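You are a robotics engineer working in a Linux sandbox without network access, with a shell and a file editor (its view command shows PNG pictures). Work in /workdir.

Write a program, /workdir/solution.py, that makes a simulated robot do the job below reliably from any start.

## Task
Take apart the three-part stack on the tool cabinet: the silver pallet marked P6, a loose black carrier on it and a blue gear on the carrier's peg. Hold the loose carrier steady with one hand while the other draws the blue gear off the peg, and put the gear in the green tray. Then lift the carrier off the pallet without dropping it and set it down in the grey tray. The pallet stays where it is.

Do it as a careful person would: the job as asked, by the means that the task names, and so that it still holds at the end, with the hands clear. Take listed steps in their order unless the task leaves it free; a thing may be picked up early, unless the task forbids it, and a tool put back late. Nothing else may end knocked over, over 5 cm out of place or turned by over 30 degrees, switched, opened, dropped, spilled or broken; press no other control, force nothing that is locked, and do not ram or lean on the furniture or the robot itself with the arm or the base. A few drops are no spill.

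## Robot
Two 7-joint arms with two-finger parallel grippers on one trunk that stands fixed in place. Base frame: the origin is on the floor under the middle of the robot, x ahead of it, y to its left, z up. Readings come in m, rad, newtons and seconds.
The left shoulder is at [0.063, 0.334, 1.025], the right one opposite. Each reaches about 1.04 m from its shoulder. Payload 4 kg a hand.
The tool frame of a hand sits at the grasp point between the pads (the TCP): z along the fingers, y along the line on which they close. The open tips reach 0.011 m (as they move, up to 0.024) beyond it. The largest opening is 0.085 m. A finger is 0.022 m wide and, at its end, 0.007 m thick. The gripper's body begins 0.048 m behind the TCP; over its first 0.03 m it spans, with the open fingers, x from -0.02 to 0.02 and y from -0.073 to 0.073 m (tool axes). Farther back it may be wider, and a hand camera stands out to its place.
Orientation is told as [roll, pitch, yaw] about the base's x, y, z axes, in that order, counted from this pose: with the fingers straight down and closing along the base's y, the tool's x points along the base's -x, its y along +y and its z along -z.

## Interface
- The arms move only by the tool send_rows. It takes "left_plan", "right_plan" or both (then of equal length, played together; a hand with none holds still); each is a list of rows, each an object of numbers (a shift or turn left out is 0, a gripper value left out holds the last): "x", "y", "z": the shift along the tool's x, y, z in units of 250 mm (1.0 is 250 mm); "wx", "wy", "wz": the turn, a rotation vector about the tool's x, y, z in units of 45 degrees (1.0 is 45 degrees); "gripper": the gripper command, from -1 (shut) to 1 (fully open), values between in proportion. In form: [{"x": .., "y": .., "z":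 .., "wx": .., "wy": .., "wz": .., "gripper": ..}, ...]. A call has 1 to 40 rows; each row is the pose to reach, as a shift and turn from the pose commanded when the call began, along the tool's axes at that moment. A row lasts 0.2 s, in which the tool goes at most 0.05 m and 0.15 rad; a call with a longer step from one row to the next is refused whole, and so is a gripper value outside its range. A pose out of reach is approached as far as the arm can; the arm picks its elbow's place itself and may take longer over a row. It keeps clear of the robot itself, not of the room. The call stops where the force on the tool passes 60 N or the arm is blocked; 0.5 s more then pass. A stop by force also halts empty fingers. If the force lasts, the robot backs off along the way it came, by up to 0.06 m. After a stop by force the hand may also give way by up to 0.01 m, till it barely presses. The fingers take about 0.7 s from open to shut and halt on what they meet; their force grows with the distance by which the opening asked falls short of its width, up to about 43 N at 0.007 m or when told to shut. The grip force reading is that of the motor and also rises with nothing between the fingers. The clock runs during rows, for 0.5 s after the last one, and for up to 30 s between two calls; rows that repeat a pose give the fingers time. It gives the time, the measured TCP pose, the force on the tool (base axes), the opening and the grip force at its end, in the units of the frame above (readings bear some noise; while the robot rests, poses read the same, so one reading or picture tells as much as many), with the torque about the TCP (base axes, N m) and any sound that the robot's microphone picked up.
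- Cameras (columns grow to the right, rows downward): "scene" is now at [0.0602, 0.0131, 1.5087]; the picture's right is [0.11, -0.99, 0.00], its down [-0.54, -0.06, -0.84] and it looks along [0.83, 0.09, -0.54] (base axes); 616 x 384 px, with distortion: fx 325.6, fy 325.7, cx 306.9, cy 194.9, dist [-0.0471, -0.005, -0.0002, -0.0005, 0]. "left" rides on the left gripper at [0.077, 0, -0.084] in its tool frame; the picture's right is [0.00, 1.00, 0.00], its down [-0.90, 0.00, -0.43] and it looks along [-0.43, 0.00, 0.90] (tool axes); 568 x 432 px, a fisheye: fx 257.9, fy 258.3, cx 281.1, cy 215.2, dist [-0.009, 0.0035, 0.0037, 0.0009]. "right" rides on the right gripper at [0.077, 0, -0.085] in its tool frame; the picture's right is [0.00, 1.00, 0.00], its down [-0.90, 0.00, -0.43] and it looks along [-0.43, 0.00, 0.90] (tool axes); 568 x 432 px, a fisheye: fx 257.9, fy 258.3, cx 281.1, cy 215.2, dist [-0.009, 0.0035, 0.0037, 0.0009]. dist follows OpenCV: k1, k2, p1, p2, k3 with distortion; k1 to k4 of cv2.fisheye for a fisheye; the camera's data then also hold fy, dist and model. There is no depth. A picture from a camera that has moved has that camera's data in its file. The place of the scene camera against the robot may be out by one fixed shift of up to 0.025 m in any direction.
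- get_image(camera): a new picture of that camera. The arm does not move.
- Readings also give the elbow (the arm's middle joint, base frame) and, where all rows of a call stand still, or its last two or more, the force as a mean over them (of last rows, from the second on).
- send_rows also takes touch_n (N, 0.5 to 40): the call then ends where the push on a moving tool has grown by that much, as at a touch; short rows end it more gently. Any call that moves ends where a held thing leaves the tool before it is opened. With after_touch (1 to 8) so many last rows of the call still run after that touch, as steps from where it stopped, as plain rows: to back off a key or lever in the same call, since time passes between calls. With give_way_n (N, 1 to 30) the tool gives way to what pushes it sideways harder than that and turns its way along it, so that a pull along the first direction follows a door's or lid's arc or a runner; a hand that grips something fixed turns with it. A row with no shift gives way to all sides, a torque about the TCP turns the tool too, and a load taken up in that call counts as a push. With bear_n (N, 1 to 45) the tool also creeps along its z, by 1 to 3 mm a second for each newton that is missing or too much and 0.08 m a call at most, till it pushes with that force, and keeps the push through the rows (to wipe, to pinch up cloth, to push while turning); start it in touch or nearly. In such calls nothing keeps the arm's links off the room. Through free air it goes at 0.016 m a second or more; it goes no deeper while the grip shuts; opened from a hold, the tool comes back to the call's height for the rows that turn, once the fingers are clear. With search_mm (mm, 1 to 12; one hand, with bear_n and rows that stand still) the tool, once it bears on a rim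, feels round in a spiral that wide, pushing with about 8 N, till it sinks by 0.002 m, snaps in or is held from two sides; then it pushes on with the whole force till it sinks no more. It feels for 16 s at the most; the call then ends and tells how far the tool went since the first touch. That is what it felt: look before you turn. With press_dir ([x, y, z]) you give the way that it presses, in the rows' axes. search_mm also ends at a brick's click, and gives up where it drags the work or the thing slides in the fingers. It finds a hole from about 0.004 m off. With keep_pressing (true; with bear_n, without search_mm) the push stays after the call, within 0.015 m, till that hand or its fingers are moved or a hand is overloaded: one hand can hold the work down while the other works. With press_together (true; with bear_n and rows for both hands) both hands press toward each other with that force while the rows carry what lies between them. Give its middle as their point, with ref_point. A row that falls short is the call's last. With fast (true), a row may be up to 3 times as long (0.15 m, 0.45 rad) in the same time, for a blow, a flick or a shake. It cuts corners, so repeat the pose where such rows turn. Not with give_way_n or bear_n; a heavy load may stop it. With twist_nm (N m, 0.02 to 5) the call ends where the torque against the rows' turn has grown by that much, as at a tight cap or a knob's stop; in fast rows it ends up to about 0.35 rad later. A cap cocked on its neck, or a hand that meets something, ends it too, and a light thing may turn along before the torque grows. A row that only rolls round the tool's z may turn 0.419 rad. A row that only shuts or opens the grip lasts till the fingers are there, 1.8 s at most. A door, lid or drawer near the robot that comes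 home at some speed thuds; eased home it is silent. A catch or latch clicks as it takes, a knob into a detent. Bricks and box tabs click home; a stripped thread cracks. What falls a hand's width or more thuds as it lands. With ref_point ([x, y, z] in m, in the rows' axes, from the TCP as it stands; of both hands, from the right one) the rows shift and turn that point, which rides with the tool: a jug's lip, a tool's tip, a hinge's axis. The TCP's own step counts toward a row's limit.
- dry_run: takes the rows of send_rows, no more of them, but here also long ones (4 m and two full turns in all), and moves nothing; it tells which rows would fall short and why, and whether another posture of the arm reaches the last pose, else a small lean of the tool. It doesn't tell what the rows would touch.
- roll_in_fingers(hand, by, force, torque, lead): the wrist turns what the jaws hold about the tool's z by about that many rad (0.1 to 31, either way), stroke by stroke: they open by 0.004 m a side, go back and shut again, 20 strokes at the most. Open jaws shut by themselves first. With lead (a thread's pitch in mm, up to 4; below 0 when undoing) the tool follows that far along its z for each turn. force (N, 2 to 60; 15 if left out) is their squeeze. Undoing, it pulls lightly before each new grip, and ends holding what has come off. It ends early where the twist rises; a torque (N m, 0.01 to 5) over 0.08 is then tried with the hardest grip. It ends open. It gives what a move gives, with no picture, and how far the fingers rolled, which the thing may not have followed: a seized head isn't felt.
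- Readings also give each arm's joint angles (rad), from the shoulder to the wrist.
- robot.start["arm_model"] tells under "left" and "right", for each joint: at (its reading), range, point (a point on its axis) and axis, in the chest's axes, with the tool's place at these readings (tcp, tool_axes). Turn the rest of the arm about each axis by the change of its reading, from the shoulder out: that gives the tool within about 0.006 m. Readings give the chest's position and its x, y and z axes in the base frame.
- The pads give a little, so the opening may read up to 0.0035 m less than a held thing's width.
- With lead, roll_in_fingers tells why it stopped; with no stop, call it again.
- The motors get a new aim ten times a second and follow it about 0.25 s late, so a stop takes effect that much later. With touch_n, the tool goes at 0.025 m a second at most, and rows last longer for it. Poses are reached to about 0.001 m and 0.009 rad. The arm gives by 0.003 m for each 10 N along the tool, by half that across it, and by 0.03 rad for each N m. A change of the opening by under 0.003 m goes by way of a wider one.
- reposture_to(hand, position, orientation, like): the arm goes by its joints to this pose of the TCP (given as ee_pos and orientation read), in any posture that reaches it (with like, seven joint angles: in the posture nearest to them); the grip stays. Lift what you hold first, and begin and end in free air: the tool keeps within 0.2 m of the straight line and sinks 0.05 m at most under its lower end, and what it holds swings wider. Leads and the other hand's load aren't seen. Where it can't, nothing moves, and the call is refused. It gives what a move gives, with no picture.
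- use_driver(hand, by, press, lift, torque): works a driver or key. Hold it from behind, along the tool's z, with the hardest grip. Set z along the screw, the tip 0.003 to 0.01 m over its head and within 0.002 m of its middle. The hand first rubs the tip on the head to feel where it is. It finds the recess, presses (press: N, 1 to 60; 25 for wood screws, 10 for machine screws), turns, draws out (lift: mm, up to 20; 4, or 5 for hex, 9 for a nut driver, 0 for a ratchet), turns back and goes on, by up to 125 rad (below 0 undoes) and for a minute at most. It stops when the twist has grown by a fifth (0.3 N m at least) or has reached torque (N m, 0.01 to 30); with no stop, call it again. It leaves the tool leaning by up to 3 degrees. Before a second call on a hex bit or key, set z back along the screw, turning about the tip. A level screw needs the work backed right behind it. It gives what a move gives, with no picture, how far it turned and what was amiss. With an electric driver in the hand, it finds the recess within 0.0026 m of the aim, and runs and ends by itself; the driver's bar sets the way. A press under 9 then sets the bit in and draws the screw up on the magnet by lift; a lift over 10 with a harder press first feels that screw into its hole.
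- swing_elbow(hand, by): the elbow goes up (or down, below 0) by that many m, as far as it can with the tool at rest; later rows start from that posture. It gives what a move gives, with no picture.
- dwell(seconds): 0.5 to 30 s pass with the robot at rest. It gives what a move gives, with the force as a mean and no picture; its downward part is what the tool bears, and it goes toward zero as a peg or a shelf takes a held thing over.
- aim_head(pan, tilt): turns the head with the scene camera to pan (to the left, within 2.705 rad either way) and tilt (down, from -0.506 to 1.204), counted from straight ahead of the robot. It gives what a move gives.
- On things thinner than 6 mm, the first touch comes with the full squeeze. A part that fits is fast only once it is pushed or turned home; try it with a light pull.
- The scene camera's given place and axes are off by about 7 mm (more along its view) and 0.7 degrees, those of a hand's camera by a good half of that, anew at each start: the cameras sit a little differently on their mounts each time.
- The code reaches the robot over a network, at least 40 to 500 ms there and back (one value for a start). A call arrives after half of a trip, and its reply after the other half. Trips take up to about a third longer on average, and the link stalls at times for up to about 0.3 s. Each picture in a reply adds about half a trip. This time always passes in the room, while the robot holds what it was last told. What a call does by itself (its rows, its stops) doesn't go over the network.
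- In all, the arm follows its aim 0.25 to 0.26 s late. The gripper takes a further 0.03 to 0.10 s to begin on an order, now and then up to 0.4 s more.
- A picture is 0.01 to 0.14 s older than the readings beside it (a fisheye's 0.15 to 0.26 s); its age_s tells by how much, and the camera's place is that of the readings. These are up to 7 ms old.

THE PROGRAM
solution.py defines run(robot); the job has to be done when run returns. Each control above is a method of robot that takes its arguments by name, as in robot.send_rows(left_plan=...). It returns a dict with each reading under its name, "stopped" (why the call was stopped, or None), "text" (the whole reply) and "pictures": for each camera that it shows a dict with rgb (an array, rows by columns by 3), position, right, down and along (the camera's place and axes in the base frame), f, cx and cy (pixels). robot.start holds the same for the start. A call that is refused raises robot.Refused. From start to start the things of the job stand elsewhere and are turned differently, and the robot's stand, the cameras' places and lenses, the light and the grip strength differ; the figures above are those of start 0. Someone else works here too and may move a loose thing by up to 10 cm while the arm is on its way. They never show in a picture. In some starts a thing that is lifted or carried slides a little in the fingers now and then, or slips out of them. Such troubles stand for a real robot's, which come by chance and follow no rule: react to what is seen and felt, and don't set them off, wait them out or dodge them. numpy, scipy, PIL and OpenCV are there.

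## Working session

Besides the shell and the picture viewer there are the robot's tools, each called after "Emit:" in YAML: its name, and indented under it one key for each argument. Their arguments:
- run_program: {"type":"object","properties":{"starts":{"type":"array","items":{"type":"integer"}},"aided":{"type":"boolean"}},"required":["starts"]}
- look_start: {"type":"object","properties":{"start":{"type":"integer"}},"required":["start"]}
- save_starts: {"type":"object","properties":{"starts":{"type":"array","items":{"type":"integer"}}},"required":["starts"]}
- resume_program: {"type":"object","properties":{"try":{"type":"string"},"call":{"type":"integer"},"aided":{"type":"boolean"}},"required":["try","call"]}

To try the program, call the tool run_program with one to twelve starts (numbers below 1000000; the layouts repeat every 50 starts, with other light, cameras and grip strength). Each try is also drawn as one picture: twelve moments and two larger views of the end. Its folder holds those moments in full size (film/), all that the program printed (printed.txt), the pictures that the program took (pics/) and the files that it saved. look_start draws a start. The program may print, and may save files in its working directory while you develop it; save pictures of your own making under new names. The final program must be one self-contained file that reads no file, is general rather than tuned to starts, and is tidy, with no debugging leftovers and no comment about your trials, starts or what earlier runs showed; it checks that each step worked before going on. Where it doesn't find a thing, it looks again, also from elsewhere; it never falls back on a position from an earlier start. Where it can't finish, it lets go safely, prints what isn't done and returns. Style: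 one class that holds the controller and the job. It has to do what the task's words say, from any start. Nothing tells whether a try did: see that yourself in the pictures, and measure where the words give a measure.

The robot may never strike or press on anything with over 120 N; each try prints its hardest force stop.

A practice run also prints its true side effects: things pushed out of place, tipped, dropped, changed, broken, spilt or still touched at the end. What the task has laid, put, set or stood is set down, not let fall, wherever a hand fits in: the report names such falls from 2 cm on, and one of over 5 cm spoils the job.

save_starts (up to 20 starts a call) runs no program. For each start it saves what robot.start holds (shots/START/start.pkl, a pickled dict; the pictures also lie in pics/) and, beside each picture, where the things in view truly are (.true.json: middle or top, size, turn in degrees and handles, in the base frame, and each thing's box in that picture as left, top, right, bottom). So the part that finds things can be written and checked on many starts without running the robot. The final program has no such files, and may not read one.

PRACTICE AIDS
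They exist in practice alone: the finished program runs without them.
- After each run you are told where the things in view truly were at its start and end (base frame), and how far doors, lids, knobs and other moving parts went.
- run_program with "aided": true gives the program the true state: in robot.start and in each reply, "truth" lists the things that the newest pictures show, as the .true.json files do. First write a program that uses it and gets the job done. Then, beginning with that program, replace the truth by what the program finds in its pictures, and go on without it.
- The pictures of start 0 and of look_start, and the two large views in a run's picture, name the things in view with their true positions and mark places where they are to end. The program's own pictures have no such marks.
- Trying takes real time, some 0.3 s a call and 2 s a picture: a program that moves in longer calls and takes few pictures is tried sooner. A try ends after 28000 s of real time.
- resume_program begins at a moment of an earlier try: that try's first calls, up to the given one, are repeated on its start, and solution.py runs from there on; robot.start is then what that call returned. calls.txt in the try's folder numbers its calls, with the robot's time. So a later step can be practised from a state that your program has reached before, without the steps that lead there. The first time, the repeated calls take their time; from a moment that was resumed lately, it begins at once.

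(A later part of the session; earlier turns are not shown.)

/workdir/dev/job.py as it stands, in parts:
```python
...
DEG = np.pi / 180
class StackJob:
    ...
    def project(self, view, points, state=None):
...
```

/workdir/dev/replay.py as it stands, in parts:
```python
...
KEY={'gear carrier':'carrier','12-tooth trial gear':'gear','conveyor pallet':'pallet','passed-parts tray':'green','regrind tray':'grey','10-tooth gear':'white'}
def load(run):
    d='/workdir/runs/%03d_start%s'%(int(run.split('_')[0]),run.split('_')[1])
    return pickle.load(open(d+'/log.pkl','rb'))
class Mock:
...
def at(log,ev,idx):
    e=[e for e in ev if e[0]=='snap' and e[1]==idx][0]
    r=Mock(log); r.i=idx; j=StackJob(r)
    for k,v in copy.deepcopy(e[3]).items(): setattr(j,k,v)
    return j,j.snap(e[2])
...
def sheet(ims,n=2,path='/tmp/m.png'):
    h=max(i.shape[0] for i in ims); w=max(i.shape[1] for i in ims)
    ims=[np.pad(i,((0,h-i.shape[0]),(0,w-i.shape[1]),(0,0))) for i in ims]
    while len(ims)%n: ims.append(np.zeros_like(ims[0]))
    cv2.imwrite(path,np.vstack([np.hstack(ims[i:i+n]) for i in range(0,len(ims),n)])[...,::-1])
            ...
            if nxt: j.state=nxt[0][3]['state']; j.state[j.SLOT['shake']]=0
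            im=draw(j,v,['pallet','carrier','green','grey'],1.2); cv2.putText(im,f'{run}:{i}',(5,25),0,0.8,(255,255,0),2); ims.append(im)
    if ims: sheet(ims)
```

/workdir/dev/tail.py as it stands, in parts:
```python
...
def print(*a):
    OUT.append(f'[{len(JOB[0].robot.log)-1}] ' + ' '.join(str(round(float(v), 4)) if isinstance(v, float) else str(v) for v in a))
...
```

Emit:
run_program:
  starts: [50,51,52,54,55,56,57,59]
  aided: true

```text
start 50: the program ran to its end; ended at 301 s after 185 calls; force stops 0; side effects: gear blue tipped; picture: runs/013_start50/film.png
truly, at the start (base frame, m): gear carrier middle [0.717, -0.05, 1.01], turned 0.0 degrees; 12-tooth trial gear middle [0.717, -0.05, 1.02], turned 0.0 degrees; conveyor pallet middle [0.717, -0.05, 0.989], turned 0.0 degrees
truly, at the end (base frame, m): gear carrier middle [0.717, -0.051, 1.01], turned 1.0 degrees; 12-tooth trial gear middle [0.791, 0.036, 1.028], turned -30.0 degrees; good tray top [0.802, 0.156, 0.964], turned -103.0 degrees; regrind tray top [0.836, -0.24, 0.964], turned -170.0 degrees; regrind tray middle [0.836, -0.24, 0.995], turned -170.0 degrees; passed-parts tray middle [0.802, 0.156, 0.995], turned -103.0 degrees; conveyor pallet middle [0.717, -0.05, 0.989], turned 0.0 degrees
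truly, parts that move: top tool cabinet drawer slides from 0 (shut) to 375 (open) mm: 0 at the start, 0 to 0 on the way, 0 at the end; second tool cabinet drawer slides from 0 (shut) to 375 (open) mm: 0 at the start, 0 to 0 on the way, 0 at the end; third tool cabinet drawer slides from 0 (shut) to 375 (open) mm: 0 at the start, 0 to 0 on the way, 0 at the end

start 51: the program ran to its end; ended at 188 s after 98 calls; force stops 0; side effects: none; picture: runs/013_start51/film.png
truly, at the start (base frame, m): gear carrier middle [0.8, -0.017, 1.01], turned 0.0 degrees; 12-tooth trial gear middle [0.8, -0.017, 1.02], turned 0.0 degrees
truly, at the end (base frame, m): gear carrier middle [0.771, -0.196, 0.976], turned -17.0 degrees; 12-tooth trial gear middle [0.78, 0.187, 0.982], turned 29.0 degrees; good tray top [0.762, 0.19, 0.964], turned -129.0 degrees; regrind tray top [0.763, -0.209, 0.964], turned -118.0 degrees; regrind tray middle [0.763, -0.209, 0.995], turned -118.0 degrees; passed-parts tray middle [0.762, 0.19, 0.995], turned -129.0 degrees
truly, parts that move: top tool cabinet drawer slides from 0 (shut) to 375 (open) mm: 0 at the start, 0 to 0 on the way, 0 at the end; second tool cabinet drawer slides from 0 (shut) to 375 (open) mm: 0 at the start, 0 to 0 on the way, 0 at the end; third tool cabinet drawer slides from 0 (shut) to 375 (open) mm: 0 at the start, 0 to 0 on the way, 0 at the end

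start 52: the program ran to its end; ended at 322 s after 206 calls; force stops 0; side effects: none; picture: runs/013_start52/film.png
truly, at the start (base frame, m): gear carrier middle [0.817, 0.0, 1.01], turned 0.0 degrees; 12-tooth trial gear middle [0.817, 0.0, 1.02], turned 0.0 degrees; regrind tray top [0.912, -0.203, 0.964], turned 111.0 degrees
truly, at the end (base frame, m): gear carrier middle [0.817, 0.0, 1.01], turned 0.0 degrees; 12-tooth trial gear middle [0.819, 0.0, 1.02], turned 2.0 degrees; good tray top [0.863, 0.204, 0.964], turned 92.0 degrees; regrind tray top [0.912, -0.203, 0.964], turned 111.0 degrees; passed-parts tray middle [0.863, 0.204, 0.995], turned 92.0 degrees
truly, parts that move: top tool cabinet drawer slides from 0 (shut) to 375 (open) mm: 0 at the start, 0 to 0 on the way, 0 at the end; second tool cabinet drawer slides from 0 (shut) to 375 (open) mm: 0 at the start, 0 to 0 on the way, 0 at the end; third tool cabinet drawer slides from 0 (shut) to 375 (open) mm: 0 at the start, 0 to 0 on the way, 0 at the end

start 54: the program ran to its end; ended at 243 s after 143 calls; force stops 0; side effects: none; picture: runs/013_start54/film.png
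truly, at the start (base frame, m): gear carrier middle [0.822, -0.05, 1.01], turned 0.0 degrees; 12-tooth trial gear middle [0.822, -0.05, 1.02], turned 0.0 degrees; good tray top [0.823, 0.142, 0.964], turned -177.0 degrees
truly, at the end (base frame, m): gear carrier middle [0.822, -0.05, 1.01], turned 0.0 degrees; 12-tooth trial gear middle [0.822, -0.05, 1.02], turned 0.0 degrees; good tray top [0.823, 0.142, 0.964], turned -177.0 degrees; regrind tray top [0.908, -0.255, 0.964], turned 83.0 degrees; passed-parts tray middle [0.823, 0.142, 0.995], turned -177.0 degrees
truly, parts that move: top tool cabinet drawer slides from 0 (shut) to 375 (open) mm: 0 at the start, 0 to 0 on the way, 0 at the end; second tool cabinet drawer slides from 0 (shut) to 375 (open) mm: 0 at the start, 0 to 0 on the way, 0 at the end

start 55: the program ran to its end; ended at 331 s after 176 calls; force stops 0; side effects: none; picture: runs/013_start55/film.png
truly, at the start (base frame, m): gear carrier middle [0.8, 0.025, 1.01], turned 0.0 degrees; 12-tooth trial gear middle [0.8, 0.025, 1.02], turned 0.0 degrees; passed-parts tray middle [0.708, 0.218, 0.995], turned -99.0 degrees
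truly, at the end (base frame, m): gear carrier middle [0.798, -0.178, 0.976], turned -62.0 degrees; 12-tooth trial gear middle [0.707, 0.219, 0.982], turned 19.0 degrees; good tray top [0.708, 0.218, 0.964], turned -99.0 degrees; regrind tray top [0.785, -0.18, 0.964], turned 11.0 degrees; passed-parts tray middle [0.708, 0.218, 0.995], turned -99.0 degrees; regrind tray middle [0.785, -0.18, 0.995], turned 11.0 degrees
truly, parts that move: top tool cabinet drawer slides from 0 (shut) to 375 (open) mm: 0 at the start, 0 to 0 on the way, 0 at the end; second tool cabinet drawer slides from 0 (shut) to 375 (open) mm: 0 at the start, 0 to 0 on the way, 0 at the end; third tool cabinet drawer slides from 0 (shut) to 375 (open) mm: 0 at the start, 0 to 0 on the way, 0 at the end

start 56: the program ran to its end; ended at 225 s after 132 calls; force stops 0; side effects: gear blue was dropped, not set down; picture: runs/013_start56/film.png
truly, at the start (base frame, m): gear carrier middle [0.75, 0.022, 1.01], turned 0.0 degrees; 12-tooth trial gear middle [0.75, 0.022, 1.02], turned 0.0 degrees; good tray top [0.649, 0.283, 0.964], turned -3.0 degrees; regrind tray top [0.715, -0.182, 0.964], turned -101.0 degrees; passed-parts tray middle [0.649, 0.283, 0.995], turned -3.0 degrees; regrind tray middle [0.715, -0.182, 0.995], turned -101.0 degrees
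truly, at the end (base frame, m): gear carrier middle [0.718, -0.17, 0.976], turned -4.0 degrees; 12-tooth trial gear middle [0.659, 0.252, 0.982], turned -10.0 degrees; good tray top [0.649, 0.283, 0.964], turned -3.0 degrees; regrind tray top [0.715, -0.182, 0.964], turned -101.0 degrees; passed-parts tray middle [0.649, 0.283, 0.995], turned -3.0 degrees; regrind tray middle [0.715, -0.182, 0.995], turned -101.0 degrees
truly, parts that move: top tool cabinet drawer slides from 0 (shut) to 375 (open) mm: 0 at the start, 0 to 0 on the way, 0 at the end; second tool cabinet drawer slides from 0 (shut) to 375 (open) mm: 0 at the start, 0 to 0 on the way, 0 at the end; third tool cabinet drawer slides from 0 (shut) to 375 (open) mm: 0 at the start, 0 to 0 on the way, 0 at the end

start 57: the program ran to its end; ended at 254 s after 150 calls; force stops 0; side effects: gear blue tipped; picture: runs/013_start57/film.png
truly, at the start (base frame, m): gear carrier middle [0.727, 0.0, 1.01], turned 0.0 degrees; 12-tooth trial gear middle [0.727, 0.0, 1.02], turned 0.0 degrees; passed-parts tray middle [0.712, 0.22, 0.995], turned 83.0 degrees; conveyor pallet middle [0.727, 0.0, 0.989], turned 0.0 degrees
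truly, at the end (base frame, m): gear carrier middle [0.727, -0.003, 1.01], turned -1.0 degrees; 12-tooth trial gear middle [0.719, 0.092, 0.994], turned -16.0 degrees; good tray top [0.734, 0.215, 0.964], turned 71.0 degrees; regrind tray top [0.87, -0.227, 0.964], turned -94.0 degrees; passed-parts tray middle [0.734, 0.215, 0.995], turned 71.0 degrees; regrind tray middle [0.87, -0.227, 0.995], turned -94.0 degrees
truly, parts that move: top tool cabinet drawer slides from 0 (shut) to 375 (open) mm: 0 at the start, 0 to 0 on the way, 0 at the end; second tool cabinet drawer slides from 0 (shut) to 375 (open) mm: 0 at the start, 0 to 0 on the way, 0 at the end; third tool cabinet drawer slides from 0 (shut) to 375 (open) mm: 0 at the start, 0 to 0 on the way, 0 at the end

start 59: the program ran to its end; ended at 214 s after 118 calls; force stops 0; side effects: none; picture: runs/013_start59/film.png
truly, at the start (base frame, m): gear carrier middle [0.762, 0.05, 1.01], turned 0.0 degrees; 12-tooth trial gear middle [0.762, 0.05, 1.02], turned 0.0 degrees; good tray top [0.761, 0.272, 0.964], turned -172.0 degrees; regrind tray top [0.717, -0.138, 0.964], turned -81.0 degrees; regrind tray middle [0.717, -0.138, 0.995], turned -81.0 degrees; passed-parts tray middle [0.761, 0.272, 0.995], turned -172.0 degrees
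truly, at the end (base frame, m): gear carrier middle [0.716, -0.135, 0.976], turned -13.0 degrees; 12-tooth trial gear middle [0.771, 0.258, 0.982], turned -1.0 degrees; good tray top [0.761, 0.272, 0.964], turned -172.0 degrees; regrind tray top [0.717, -0.138, 0.964], turned -81.0 degrees; passed-parts tray middle [0.761, 0.272, 0.995], turned -172.0 degrees; regrind tray middle [0.717, -0.138, 0.995], turned -81.0 degrees
truly, parts that move: top tool cabinet drawer slides from 0 (shut) to 375 (open) mm: 0 at the start, 0 to 0 on the way, 0 at the end; second tool cabinet drawer slides from 0 (shut) to 375 (open) mm: 0 at the start, 0 to 0 on the way, 0 at the end; third tool cabinet drawer slides from 0 (shut) to 375 (open) mm: 0 at the start, 0 to 0 on the way, 0 at the end
```

```bash
cd /workdir; for s in 50 51 52 54 55 56 57 59; do echo "== $s"; python3 dev/summ.py 13 $s full | grep -v -E "sup |force on the tool changed|NOT SEEN|width 0.03[12]|width 0.06[67]|width 0.01[78]|feel 0.0$|feel 0.00[3-7]" | cut -c1-150 | awk '!s[substr($0,index($0,"]"))]++' | head -22; done
```

```text
== 50
013_start50 | MOVED[63] green [0.752 0.162 0.995]->[0.802 0.155 0.995] yaw -102.0 tilt 0
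MOVED[65] green [0.802 0.155 0.995]->[0.802 0.155 1.021] yaw -102.0 tilt 1
MOVED[66] green [0.802 0.155 1.021]->[0.802 0.155 1.042] yaw -102.0 tilt 1
MOVED[67] green [0.802 0.155 1.042]->[0.79  0.27  1.056] yaw -100.0 tilt 1
MOVED[87] green [0.791 0.269 1.056]->[0.824 0.382 1.055] yaw -99.0 tilt 1
MOVED[92] green [0.824 0.382 1.055]->[0.736 0.397 1.106] yaw -99.0 tilt 1
MOVED[114] green [0.736 0.397 1.106]->[0.824 0.381 1.055] yaw -99.0 tilt 1
MOVED[119] green [0.824 0.381 1.055]->[0.735 0.397 1.105] yaw -99.0 tilt 1
MOVED[141] green [0.736 0.396 1.105]->[0.825 0.382 1.055] yaw -99.0 tilt 1
MOVED[146] green [0.825 0.382 1.056]->[0.735 0.396 1.106] yaw -99.0 tilt 1
MOVED[168] green [0.735 0.396 1.106]->[0.825 0.381 1.055] yaw -99.0 tilt 1
MOVED[173] green [0.824 0.381 1.056]->[0.734 0.395 1.106] yaw -99.0 tilt 1
MOVED[178] green [0.735 0.396 1.106]->[0.803 0.155 1.106] yaw -102.0 tilt 2
MOVED[179] green [0.803 0.155 1.106]->[0.802 0.155 0.995] yaw -102.0 tilt 0
[26] pick gear -45/26 merit 12.1
[37] drop 2/26 merit 13.0 gap -0
[37] INJECT slip gear 0.33 [0.736, 0.038, 1.087]
[41] Trying again: the gear slipped out of the fingers.
[59] gear err [0, 2, -2] z 1.024 tilt 62
[59] pick gear -12/30 merit 11.6
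[64] width 0.041
[66] drop -10/30 merit 12.8 gap -0
== 51
[26] pick gear -45/34 merit 11.6
[37] drop -16/34 merit 12.8 gap -0
[51] gear err [0, 0, 10] z 0.982 tilt 0
[64] carrier err [0, -1, 0] z 1.01 tilt 0
[64] pick carrier 23/30 merit 11.6
[73] INJECT slip carrier -0.02 [0.798, -0.019, 1.034]
[77] Trying again: the right hand did not get to [ 0.798 -0.019  1.061].
[81] drop 6/30 merit 12.7 gap -0
[87] feel 0.0081
[95] carrier err [0, 0, 3] z 0.976 tilt 0
[98] Done: the gear lies in the green tray and the carrier in the grey one.
== 52
[26] pick gear -45/36 merit 10.8
[35] INJECT slip gear -0.25 [0.817, 0.0, 1.063]
[39] Trying again: the gear slipped out of the fingers.
  [75 135.2] send_rows left hand out of reach, approached as far as the arm can: row 10 (row 10: joint 4 at its end (1 is at the shoulder); short by 0
[79] Trying again: the gear is not to be seen.
== 54
[13] Trying again: the gear does not show on the peg.
[30] gear at None
[1
== 55
[26] pick gear -45/32 merit 11.8
[37] drop -10/32 merit 13.0 gap -0
[37] INJECT slip gear 0.12 [0.786, 0.058, 1.088]
[41] Trying again: the gear slipped out of the fingers.
[59] gear err [-1, 5, -11] z 1.027 tilt 23
[59] pick gear -20/22 merit 12.6
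[63] width 0.0702
[65] drop -10/22 merit 13.3 gap -0
[90] Trying again: the gear is not to be seen.
[113] gear err [1, 1, 6] z 0.982 tilt 0
[122] carrier err [0, 0, 0] z 1.01 tilt 0
[122] pick carrier 50/34 merit 10.6
[132] INJECT slip carrier -0.44 [0.797, 0.02, 1.081]
[136] Trying again: the carrier slipped out of the fingers.
[148] pick carrier 50/34 merit 10.7
[159] drop -12/34 merit 12.2 gap -0
[170
== 56
[26] pick gear -45/26 merit 10.1
[37] drop -57/26 merit 11.0 gap -0
[37] INJECT slip gear 0.85 [0.662, 0.254, 1.087]
  [39 76.9] send_rows heard: thud
[41] Trying again: the gear slipped out of the fingers.
[59] gear err [-1, -1, 8] z 0.982 tilt 0
[68] carrier err [-1, 0, -1] z 1.01 tilt 0
[68] pick carrier 27/26 merit 11.8
[77] INJECT slip carrier -0.28 [0.748, 0.021, 1.06]
[81] Trying again: the carrier slipped out of the fingers.
[95] carrier err [-1, 0, -2] z 1.01 tilt 0
[115] drop 25/26 merit 12.8 gap -0
[129] carrier err [-2, 0, 2] z 0.976 tilt 0
[132] Done: the gear lies in the green tray and the carrier in the grey one.
== 57
013_start57 | MOVED[77] green [0.712 0.223 0.995]->[0.729 0.215 0.995] yaw 72.0 tilt 0
MOVED[78] green [0.729 0.215 0.995]->[0.733 0.215 1.021] yaw 71.0 tilt 1
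MOVED[79] green [0.733 0.215 1.021]->[0.733 0.215 1.045] yaw 71.0 tilt 1
MOVED[80] green [0.733 0.215 1.045]->[0.7   0.34  1.061] yaw 81.0 tilt 1
MOVED[100] green [0.701 0.34  1.06 ]->[0.657 0.449 1.06 ] yaw 90.0 tilt 1
MOVED[120] green [0.658 0.449 1.06 ]->[0.598 0.549 1.061] yaw 100.0 tilt 1
MOVED[140] green [0.598 0.549 1.06 ]->[0.518 0.636 1.061] yaw 111.0 tilt 1
MOVED[143] green [0.518 0.636 1.061]->[0.734 0.215 1.06 ] yaw 71.0 tilt 2
MOVED[144] green [0.734 0.215 1.06 ]->[0.733 0.215 0.996] yaw 71.0 tilt 1
[26] pick gear -45/26 merit 12.4
[37] drop -6/26 merit 13.4 gap -0
[37] INJECT slip gear 0.34 [0.722, 0.094, 1.088]
[41] Trying again: the gear slipped out of the fingers.
[59] gear err [20, 0, -38] z 1.02 tilt 61
[59] Trying again: the left hand has no way to grasp the gear.
[73] gear err [2, 2, -2] z 1.02 tilt 61
[73] pick gear -20/14 merit 12.8
[77] width 0.0417
[79] drop -10/14 merit 13.5 gap -0
[82] Trying again: the green tray has moved.
[99] drop -0/14 merit 13.5 gap -0
== 59
[26] pick gear -45/26 merit 10.7
[37] drop -45/26 merit 11.6 gap -0
[51] gear err [6, 0, 0] z 0.982 tilt 0
[64] carrier err [0, 1, 0] z 1.01 tilt 0
[64] pick carrier 29/30 merit 11.6
[75] drop 21/30 merit 12.6 gap -0
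[75] INJECT slip carrier 0.62 [0.729, -0.067, 1.088]
[79] Trying again: the carrier slipped out of the fingers.
[91] carrier err [1, 2, -2] z 1.042 tilt 0
[91] pick carrier 22/22 merit 12.0
[101] drop 17/22 merit 12.7 gap -0
[115] carrier err [-2, 1, 3] z 0.976 tilt 0
[118] Done: the gear lies in the green tray and the carrier in the grey one.
```

```bash
cd /workdir && python3 dev/replay.py 13_54: 13_52: 13_55: | cut -c1-330; cat > /tmp/a.py <<'EOF'
import sys; sys.path.insert(0,'dev')
from replay import *
ims=[]
for a in sys.argv[1:]:
    run,idx=a.split(':'); log,ev=load(run)
    for i in idx.split(','):
        j,v=at(log,ev,int(i)); im=v.picture['rgb'].copy()
        for m,c in ((v.blue,(255,0,0)),(v.hidden,(255,255,0))):
            cv2.drawContours(im,cv2.findContours(m.astype(np.uint8),cv2.RETR_LIST,cv2.CHAIN_APPROX_SIMPLE)[0],-1,c,1)
        cv2.putText(im,f'{run}:{i}',(5,25),0,0.7,(255,255,0),2); ims.append(im)
sheet(ims,3)
EOF
cp /tmp/a.py dev/blue.py
```

```text
[(7, 'scene'), (10, 'right'), (13, 'right'), (19, 'scene'), (22, 'scene'), (24, 'scene'), (27, 'left'), (30, 'left'), (36, 'right'), (39, 'right'), (45, 'scene'), (48, 'scene'), (50, 'scene'), (53, 'left'), (56, 'left'), (62, 'right'), (65, 'right'), (71, 'scene'), (74, 'scene'), (76, 'scene'), (79, 'left'), (82, 'left'), (88, '
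[(7, 'scene'), (10, 'right'), (13, 'right'), (18, 'right'), (21, 'right'), (29, 'left'), (32, 'left'), (49, 'scene'), (52, 'scene'), (55, 'scene'), (58, 'scene'), (61, 'left'), (65, 'scene'), (68, 'left'), (71, 'left'), (74, 'left'), (79, 'left'), (85, 'scene'), (88, 'scene'), (91, 'scene'), (94, 'scene'), (97, 'left'), (101, 's
[(7, 'scene'), (10, 'right'), (13, 'right'), (18, 'right'), (21, 'right'), (29, 'left'), (32, 'left'), (51, 'scene'), (53, 'scene'), (56, 'left'), (59, 'left'), (68, 'left'), (75, 'scene'), (78, 'left'), (81, 'left'), (84, 'left'), (87, 'left'), (90, 'left'), (96, 'scene'), (98, 'scene'), (101, 'left'), (104, 'left'), (107, 'lef
```

```bash
cd /workdir && python3 dev/blue.py 13_54:10,13,27 13_52:49,61,68 13_55:78,81,87; python3 dev/summ.py 13 52 full | sed -n 14,40p | cut -c1-130
```

```text
[13] right pallet anew False sup 1.00 sur 0.7 [0.8153, -0.0007, -0.0024]
[18] right pallet anew False sup 1.00 sur 0.3 [0.8164, -0.0002, -0.0024]
[21] right pallet anew False sup 1.00 sur 0.7 [0.8168, 0.0001, -0.0022]
  [23 48.9] send_rows stopped in row 12 (right hand): the force on the tool changed by as much as was asked; the commanded pose no
[24] feel 0.0049
[26] width 0.0319
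[26] pick gear -45/36 merit 10.8
[29] left pallet anew False sup 0.90 sur 2.2 [0.8169, -0.0, -0.0017]
[32] left pallet anew False sup 0.99 sur 0.5 [0.8169, -0.0, -0.0014]
[34] feel 0.0
[35] width 0.0666
[35] INJECT slip gear -0.25 [0.817, 0.0, 1.063]
[39] Trying again: the gear slipped out of the fingers.
[49] scene green anew False sup 0.90 sur 0.2 [0.8636, 0.2038, -1.5308]
[49] scene grey anew False sup 1.00 sur 0.1 [0.9111, -0.2024, 0.3627]
[49] scene pallet anew False sup 0.74 sur 0.4 [0.8168, -0.0, -0.0015]
[49] scene pallet anew False sup 0.74 sur 0.5 [0.8168, -0.0, -0.0015]
[49] scene pallet anew True sup 0.73 sur 0.4 [0.8149, 0.0001, -0.0048]
[49] scene pallet anew True sup 0.72 sur 0.4 [0.8153, 0.0002, -0.0056]
[49] NOT SEEN scene pallet
[52] scene pallet anew False sup 0.76 sur 0.4 [0.8168, -0.0, -0.0012]
[52] scene pallet anew False sup 0.76 sur 0.4 [0.8168, -0.0, -0.0012]
[52] scene pallet anew True sup 0.76 sur 0.3 [0.8164, 0.0002, 0.0029]
[52] NOT SEEN scene pallet
[55] scene pallet anew False sup 0.77 sur 0.3 [0.8168, -0.0, -0.0013]
[55] scene pallet anew False sup 0.77 sur 0.3 [0.8168, -0.0, -0.0013]
[55] scene pallet anew True sup 0.77 sur 0.3 [0.8166, 0.0006, -0.0033]
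```

View /tmp/m.png

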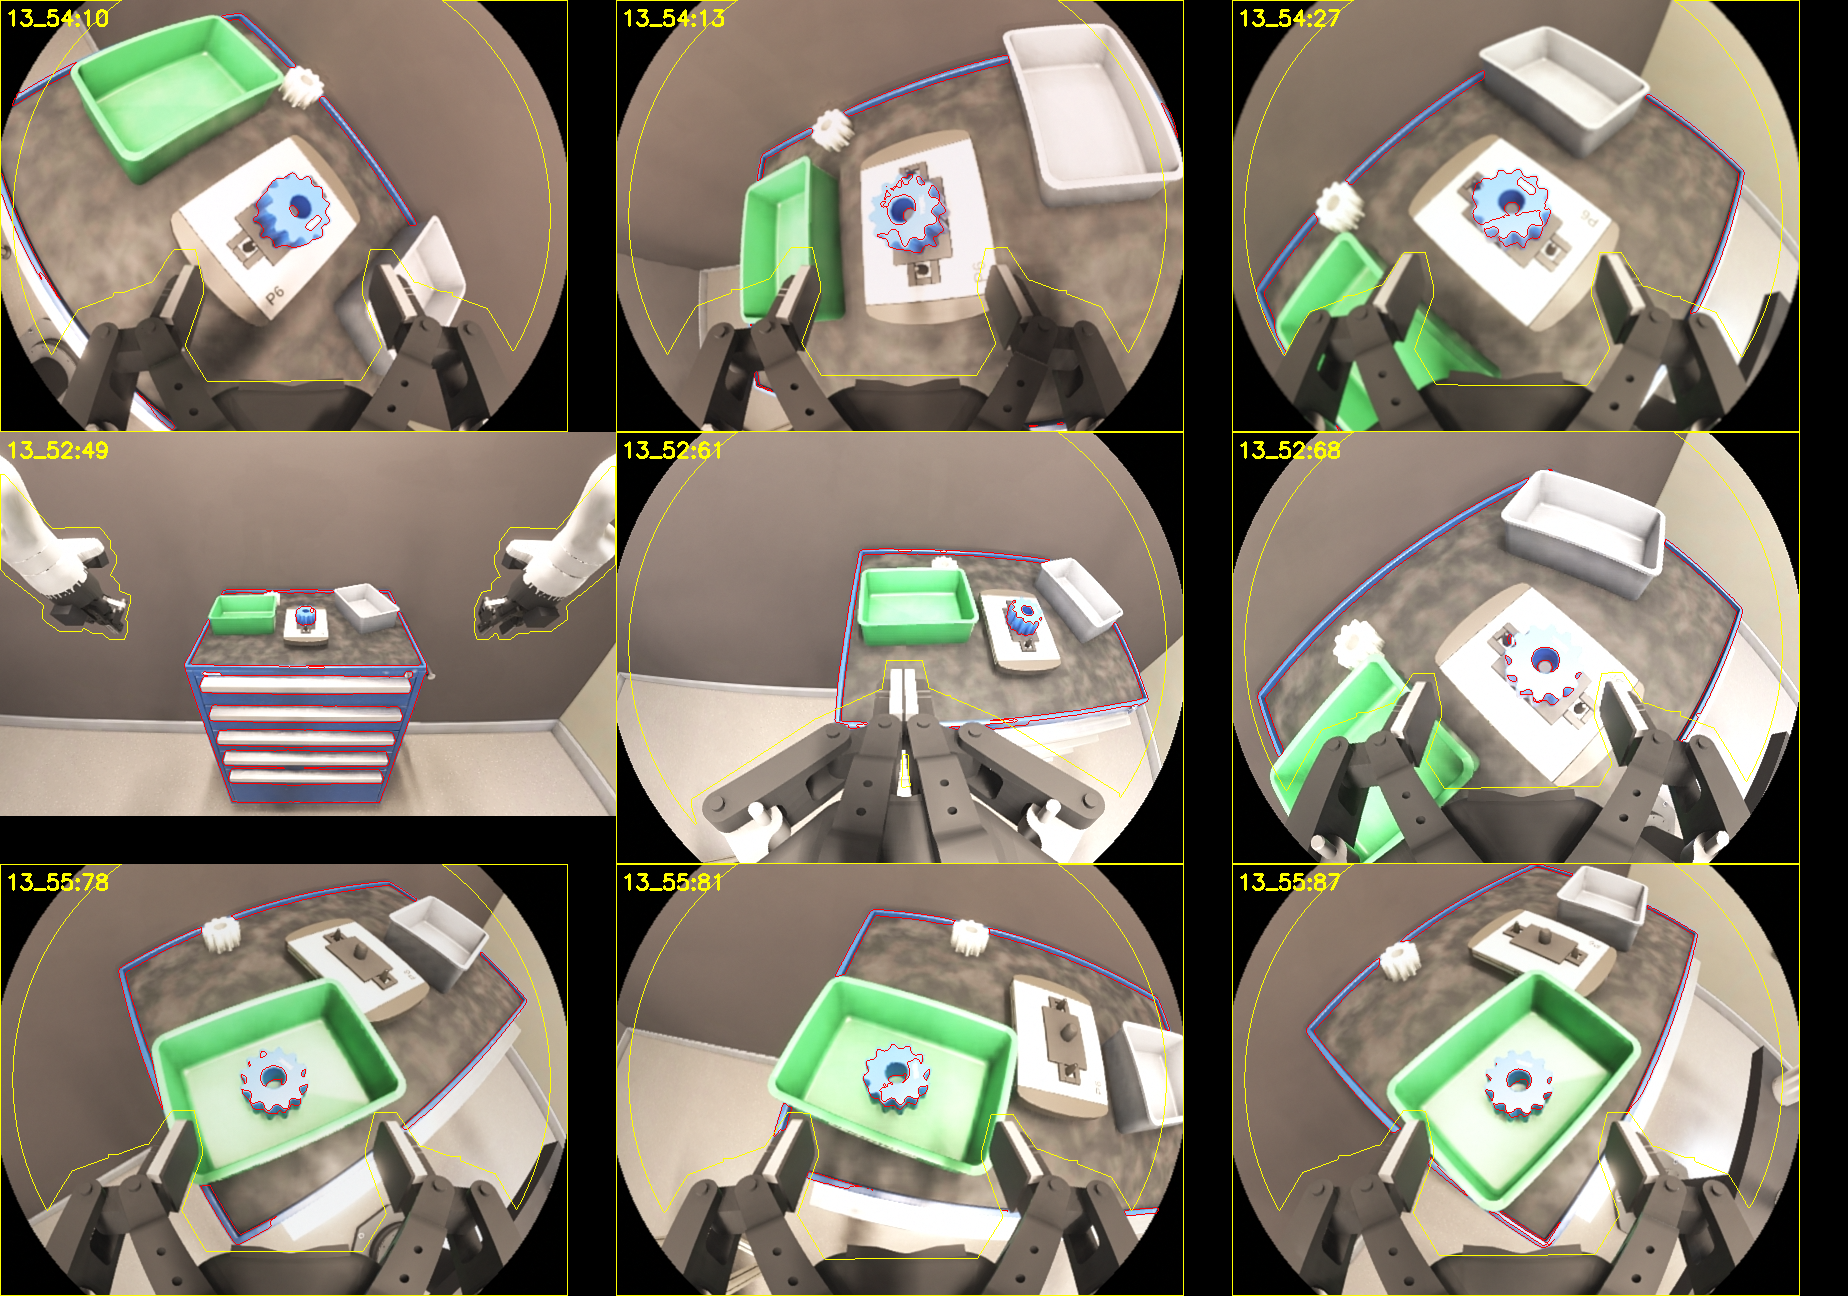

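```bash
cd /workdir && cat > /tmp/a.py <<'EOF'
import sys; sys.path.insert(0,'dev')
from replay import *
rows=[]
for d in sorted(glob.glob('runs/0*_start*/log.pkl')):
    if int(d[5:8])<8 or int(d[5:8])==11: continue
    try: log,ev=pickle.load(open(d,'rb'))
    except Exception as e: print(d,e); continue
    j=StackJob(Mock(log))
    for i,(n,k,rep) in enumerate(log):
        if n!='get_image' or not isinstance(rep,dict): continue
        g=[t for t in rep.get('truth',[]) if KEY.get(t['name'])=='gear' and 'centre' in t]
        cam=k['camera']; p=rep['pictures'][cam]
        if not g or g[0]['tilt']>3 or abs(g[0]['centre'][2]-1.02)>0.002: continue
        v=SimpleNamespace(camera=cam,picture=p,axes=np.array([p['right'],p['down'],p['along']]))
        c=np.array(g[0]['centre'])+[0,0,0.0185]; a=np.arange(12)*30*DEG
        u=j.project(v,c+0.019*np.c_[np.cos(a),np.sin(a),0*a]).round().astype(int)
        if u.min()<0 or u[:,0].max()>=p['rgb'].shape[1] or u[:,1].max()>=p['rgb'].shape[0]: continue
        col=np.median(p['rgb'][u[:,1],u[:,0]],0); w=p['position']-c
        med=np.median(p['rgb'][100:250,150:420].reshape(-1,3),0)
        rgb=p['rgb'].reshape(-1,3).astype(float); pale=rgb[(rgb.min(1)>120)&(rgb.max(1)<250)&(rgb[:,1]<1.08*rgb[:,0])]
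        rows.append([cam=='scene',np.arccos(w[2]/np.linalg.norm(w))/DEG,*col,np.median(pale[:,2]/pale[:,0]),med[2]/med[0]])
R=np.array(rows); np.set_printoptions(precision=2)
for lo in range(0,70,6):
    m=R[(R[:,1]>=lo)&(R[:,1]<lo+6)]
    if len(m): print(lo,len(m),'B/R pct',np.percentile(m[:,4]/m[:,2],[0,10,50,100]),'R',np.percentile(m[:,2],[0,50,100]))
print('pale B/R',np.percentile(R[:,5],[0,5,50,95,100]),'median B/R',np.percentile(R[:,6],[0,5,50,95,100]))
EOF
python3 /tmp/a.py
```

```text
0 13 B/R pct [1.09 1.11 1.28 1.44] R [156.5 194.5 233. ]
6 25 B/R pct [1.25 1.27 1.41 1.67] R [127. 169. 204.]
12 23 B/R pct [1.   1.01 1.07 1.2 ] R [193.5 235.  255. ]
18 23 B/R pct [1.02 1.06 1.12 1.33] R [166. 224. 251.]
24 43 B/R pct [1.12 1.24 1.36 1.73] R [136. 177. 228.]
30 40 B/R pct [1.07 1.2  1.31 1.62] R [148.   186.25 239.  ]
36 18 B/R pct [1.2  1.23 1.37 1.77] R [128.5  177.25 209.  ]
42 4 B/R pct [1.37 1.38 1.49 1.72] R [141.  165.  185.5]
48 26 B/R pct [1.21 1.23 1.41 1.84] R [135.  169.5 211.5]
54 74 B/R pct [0.88 0.96 1.66 2.64] R [ 73. 134. 192.]
pale B/R [0.75 0.78 0.85 0.97 1.01] median B/R [0.7  0.76 0.82 0.91 1.03]
```

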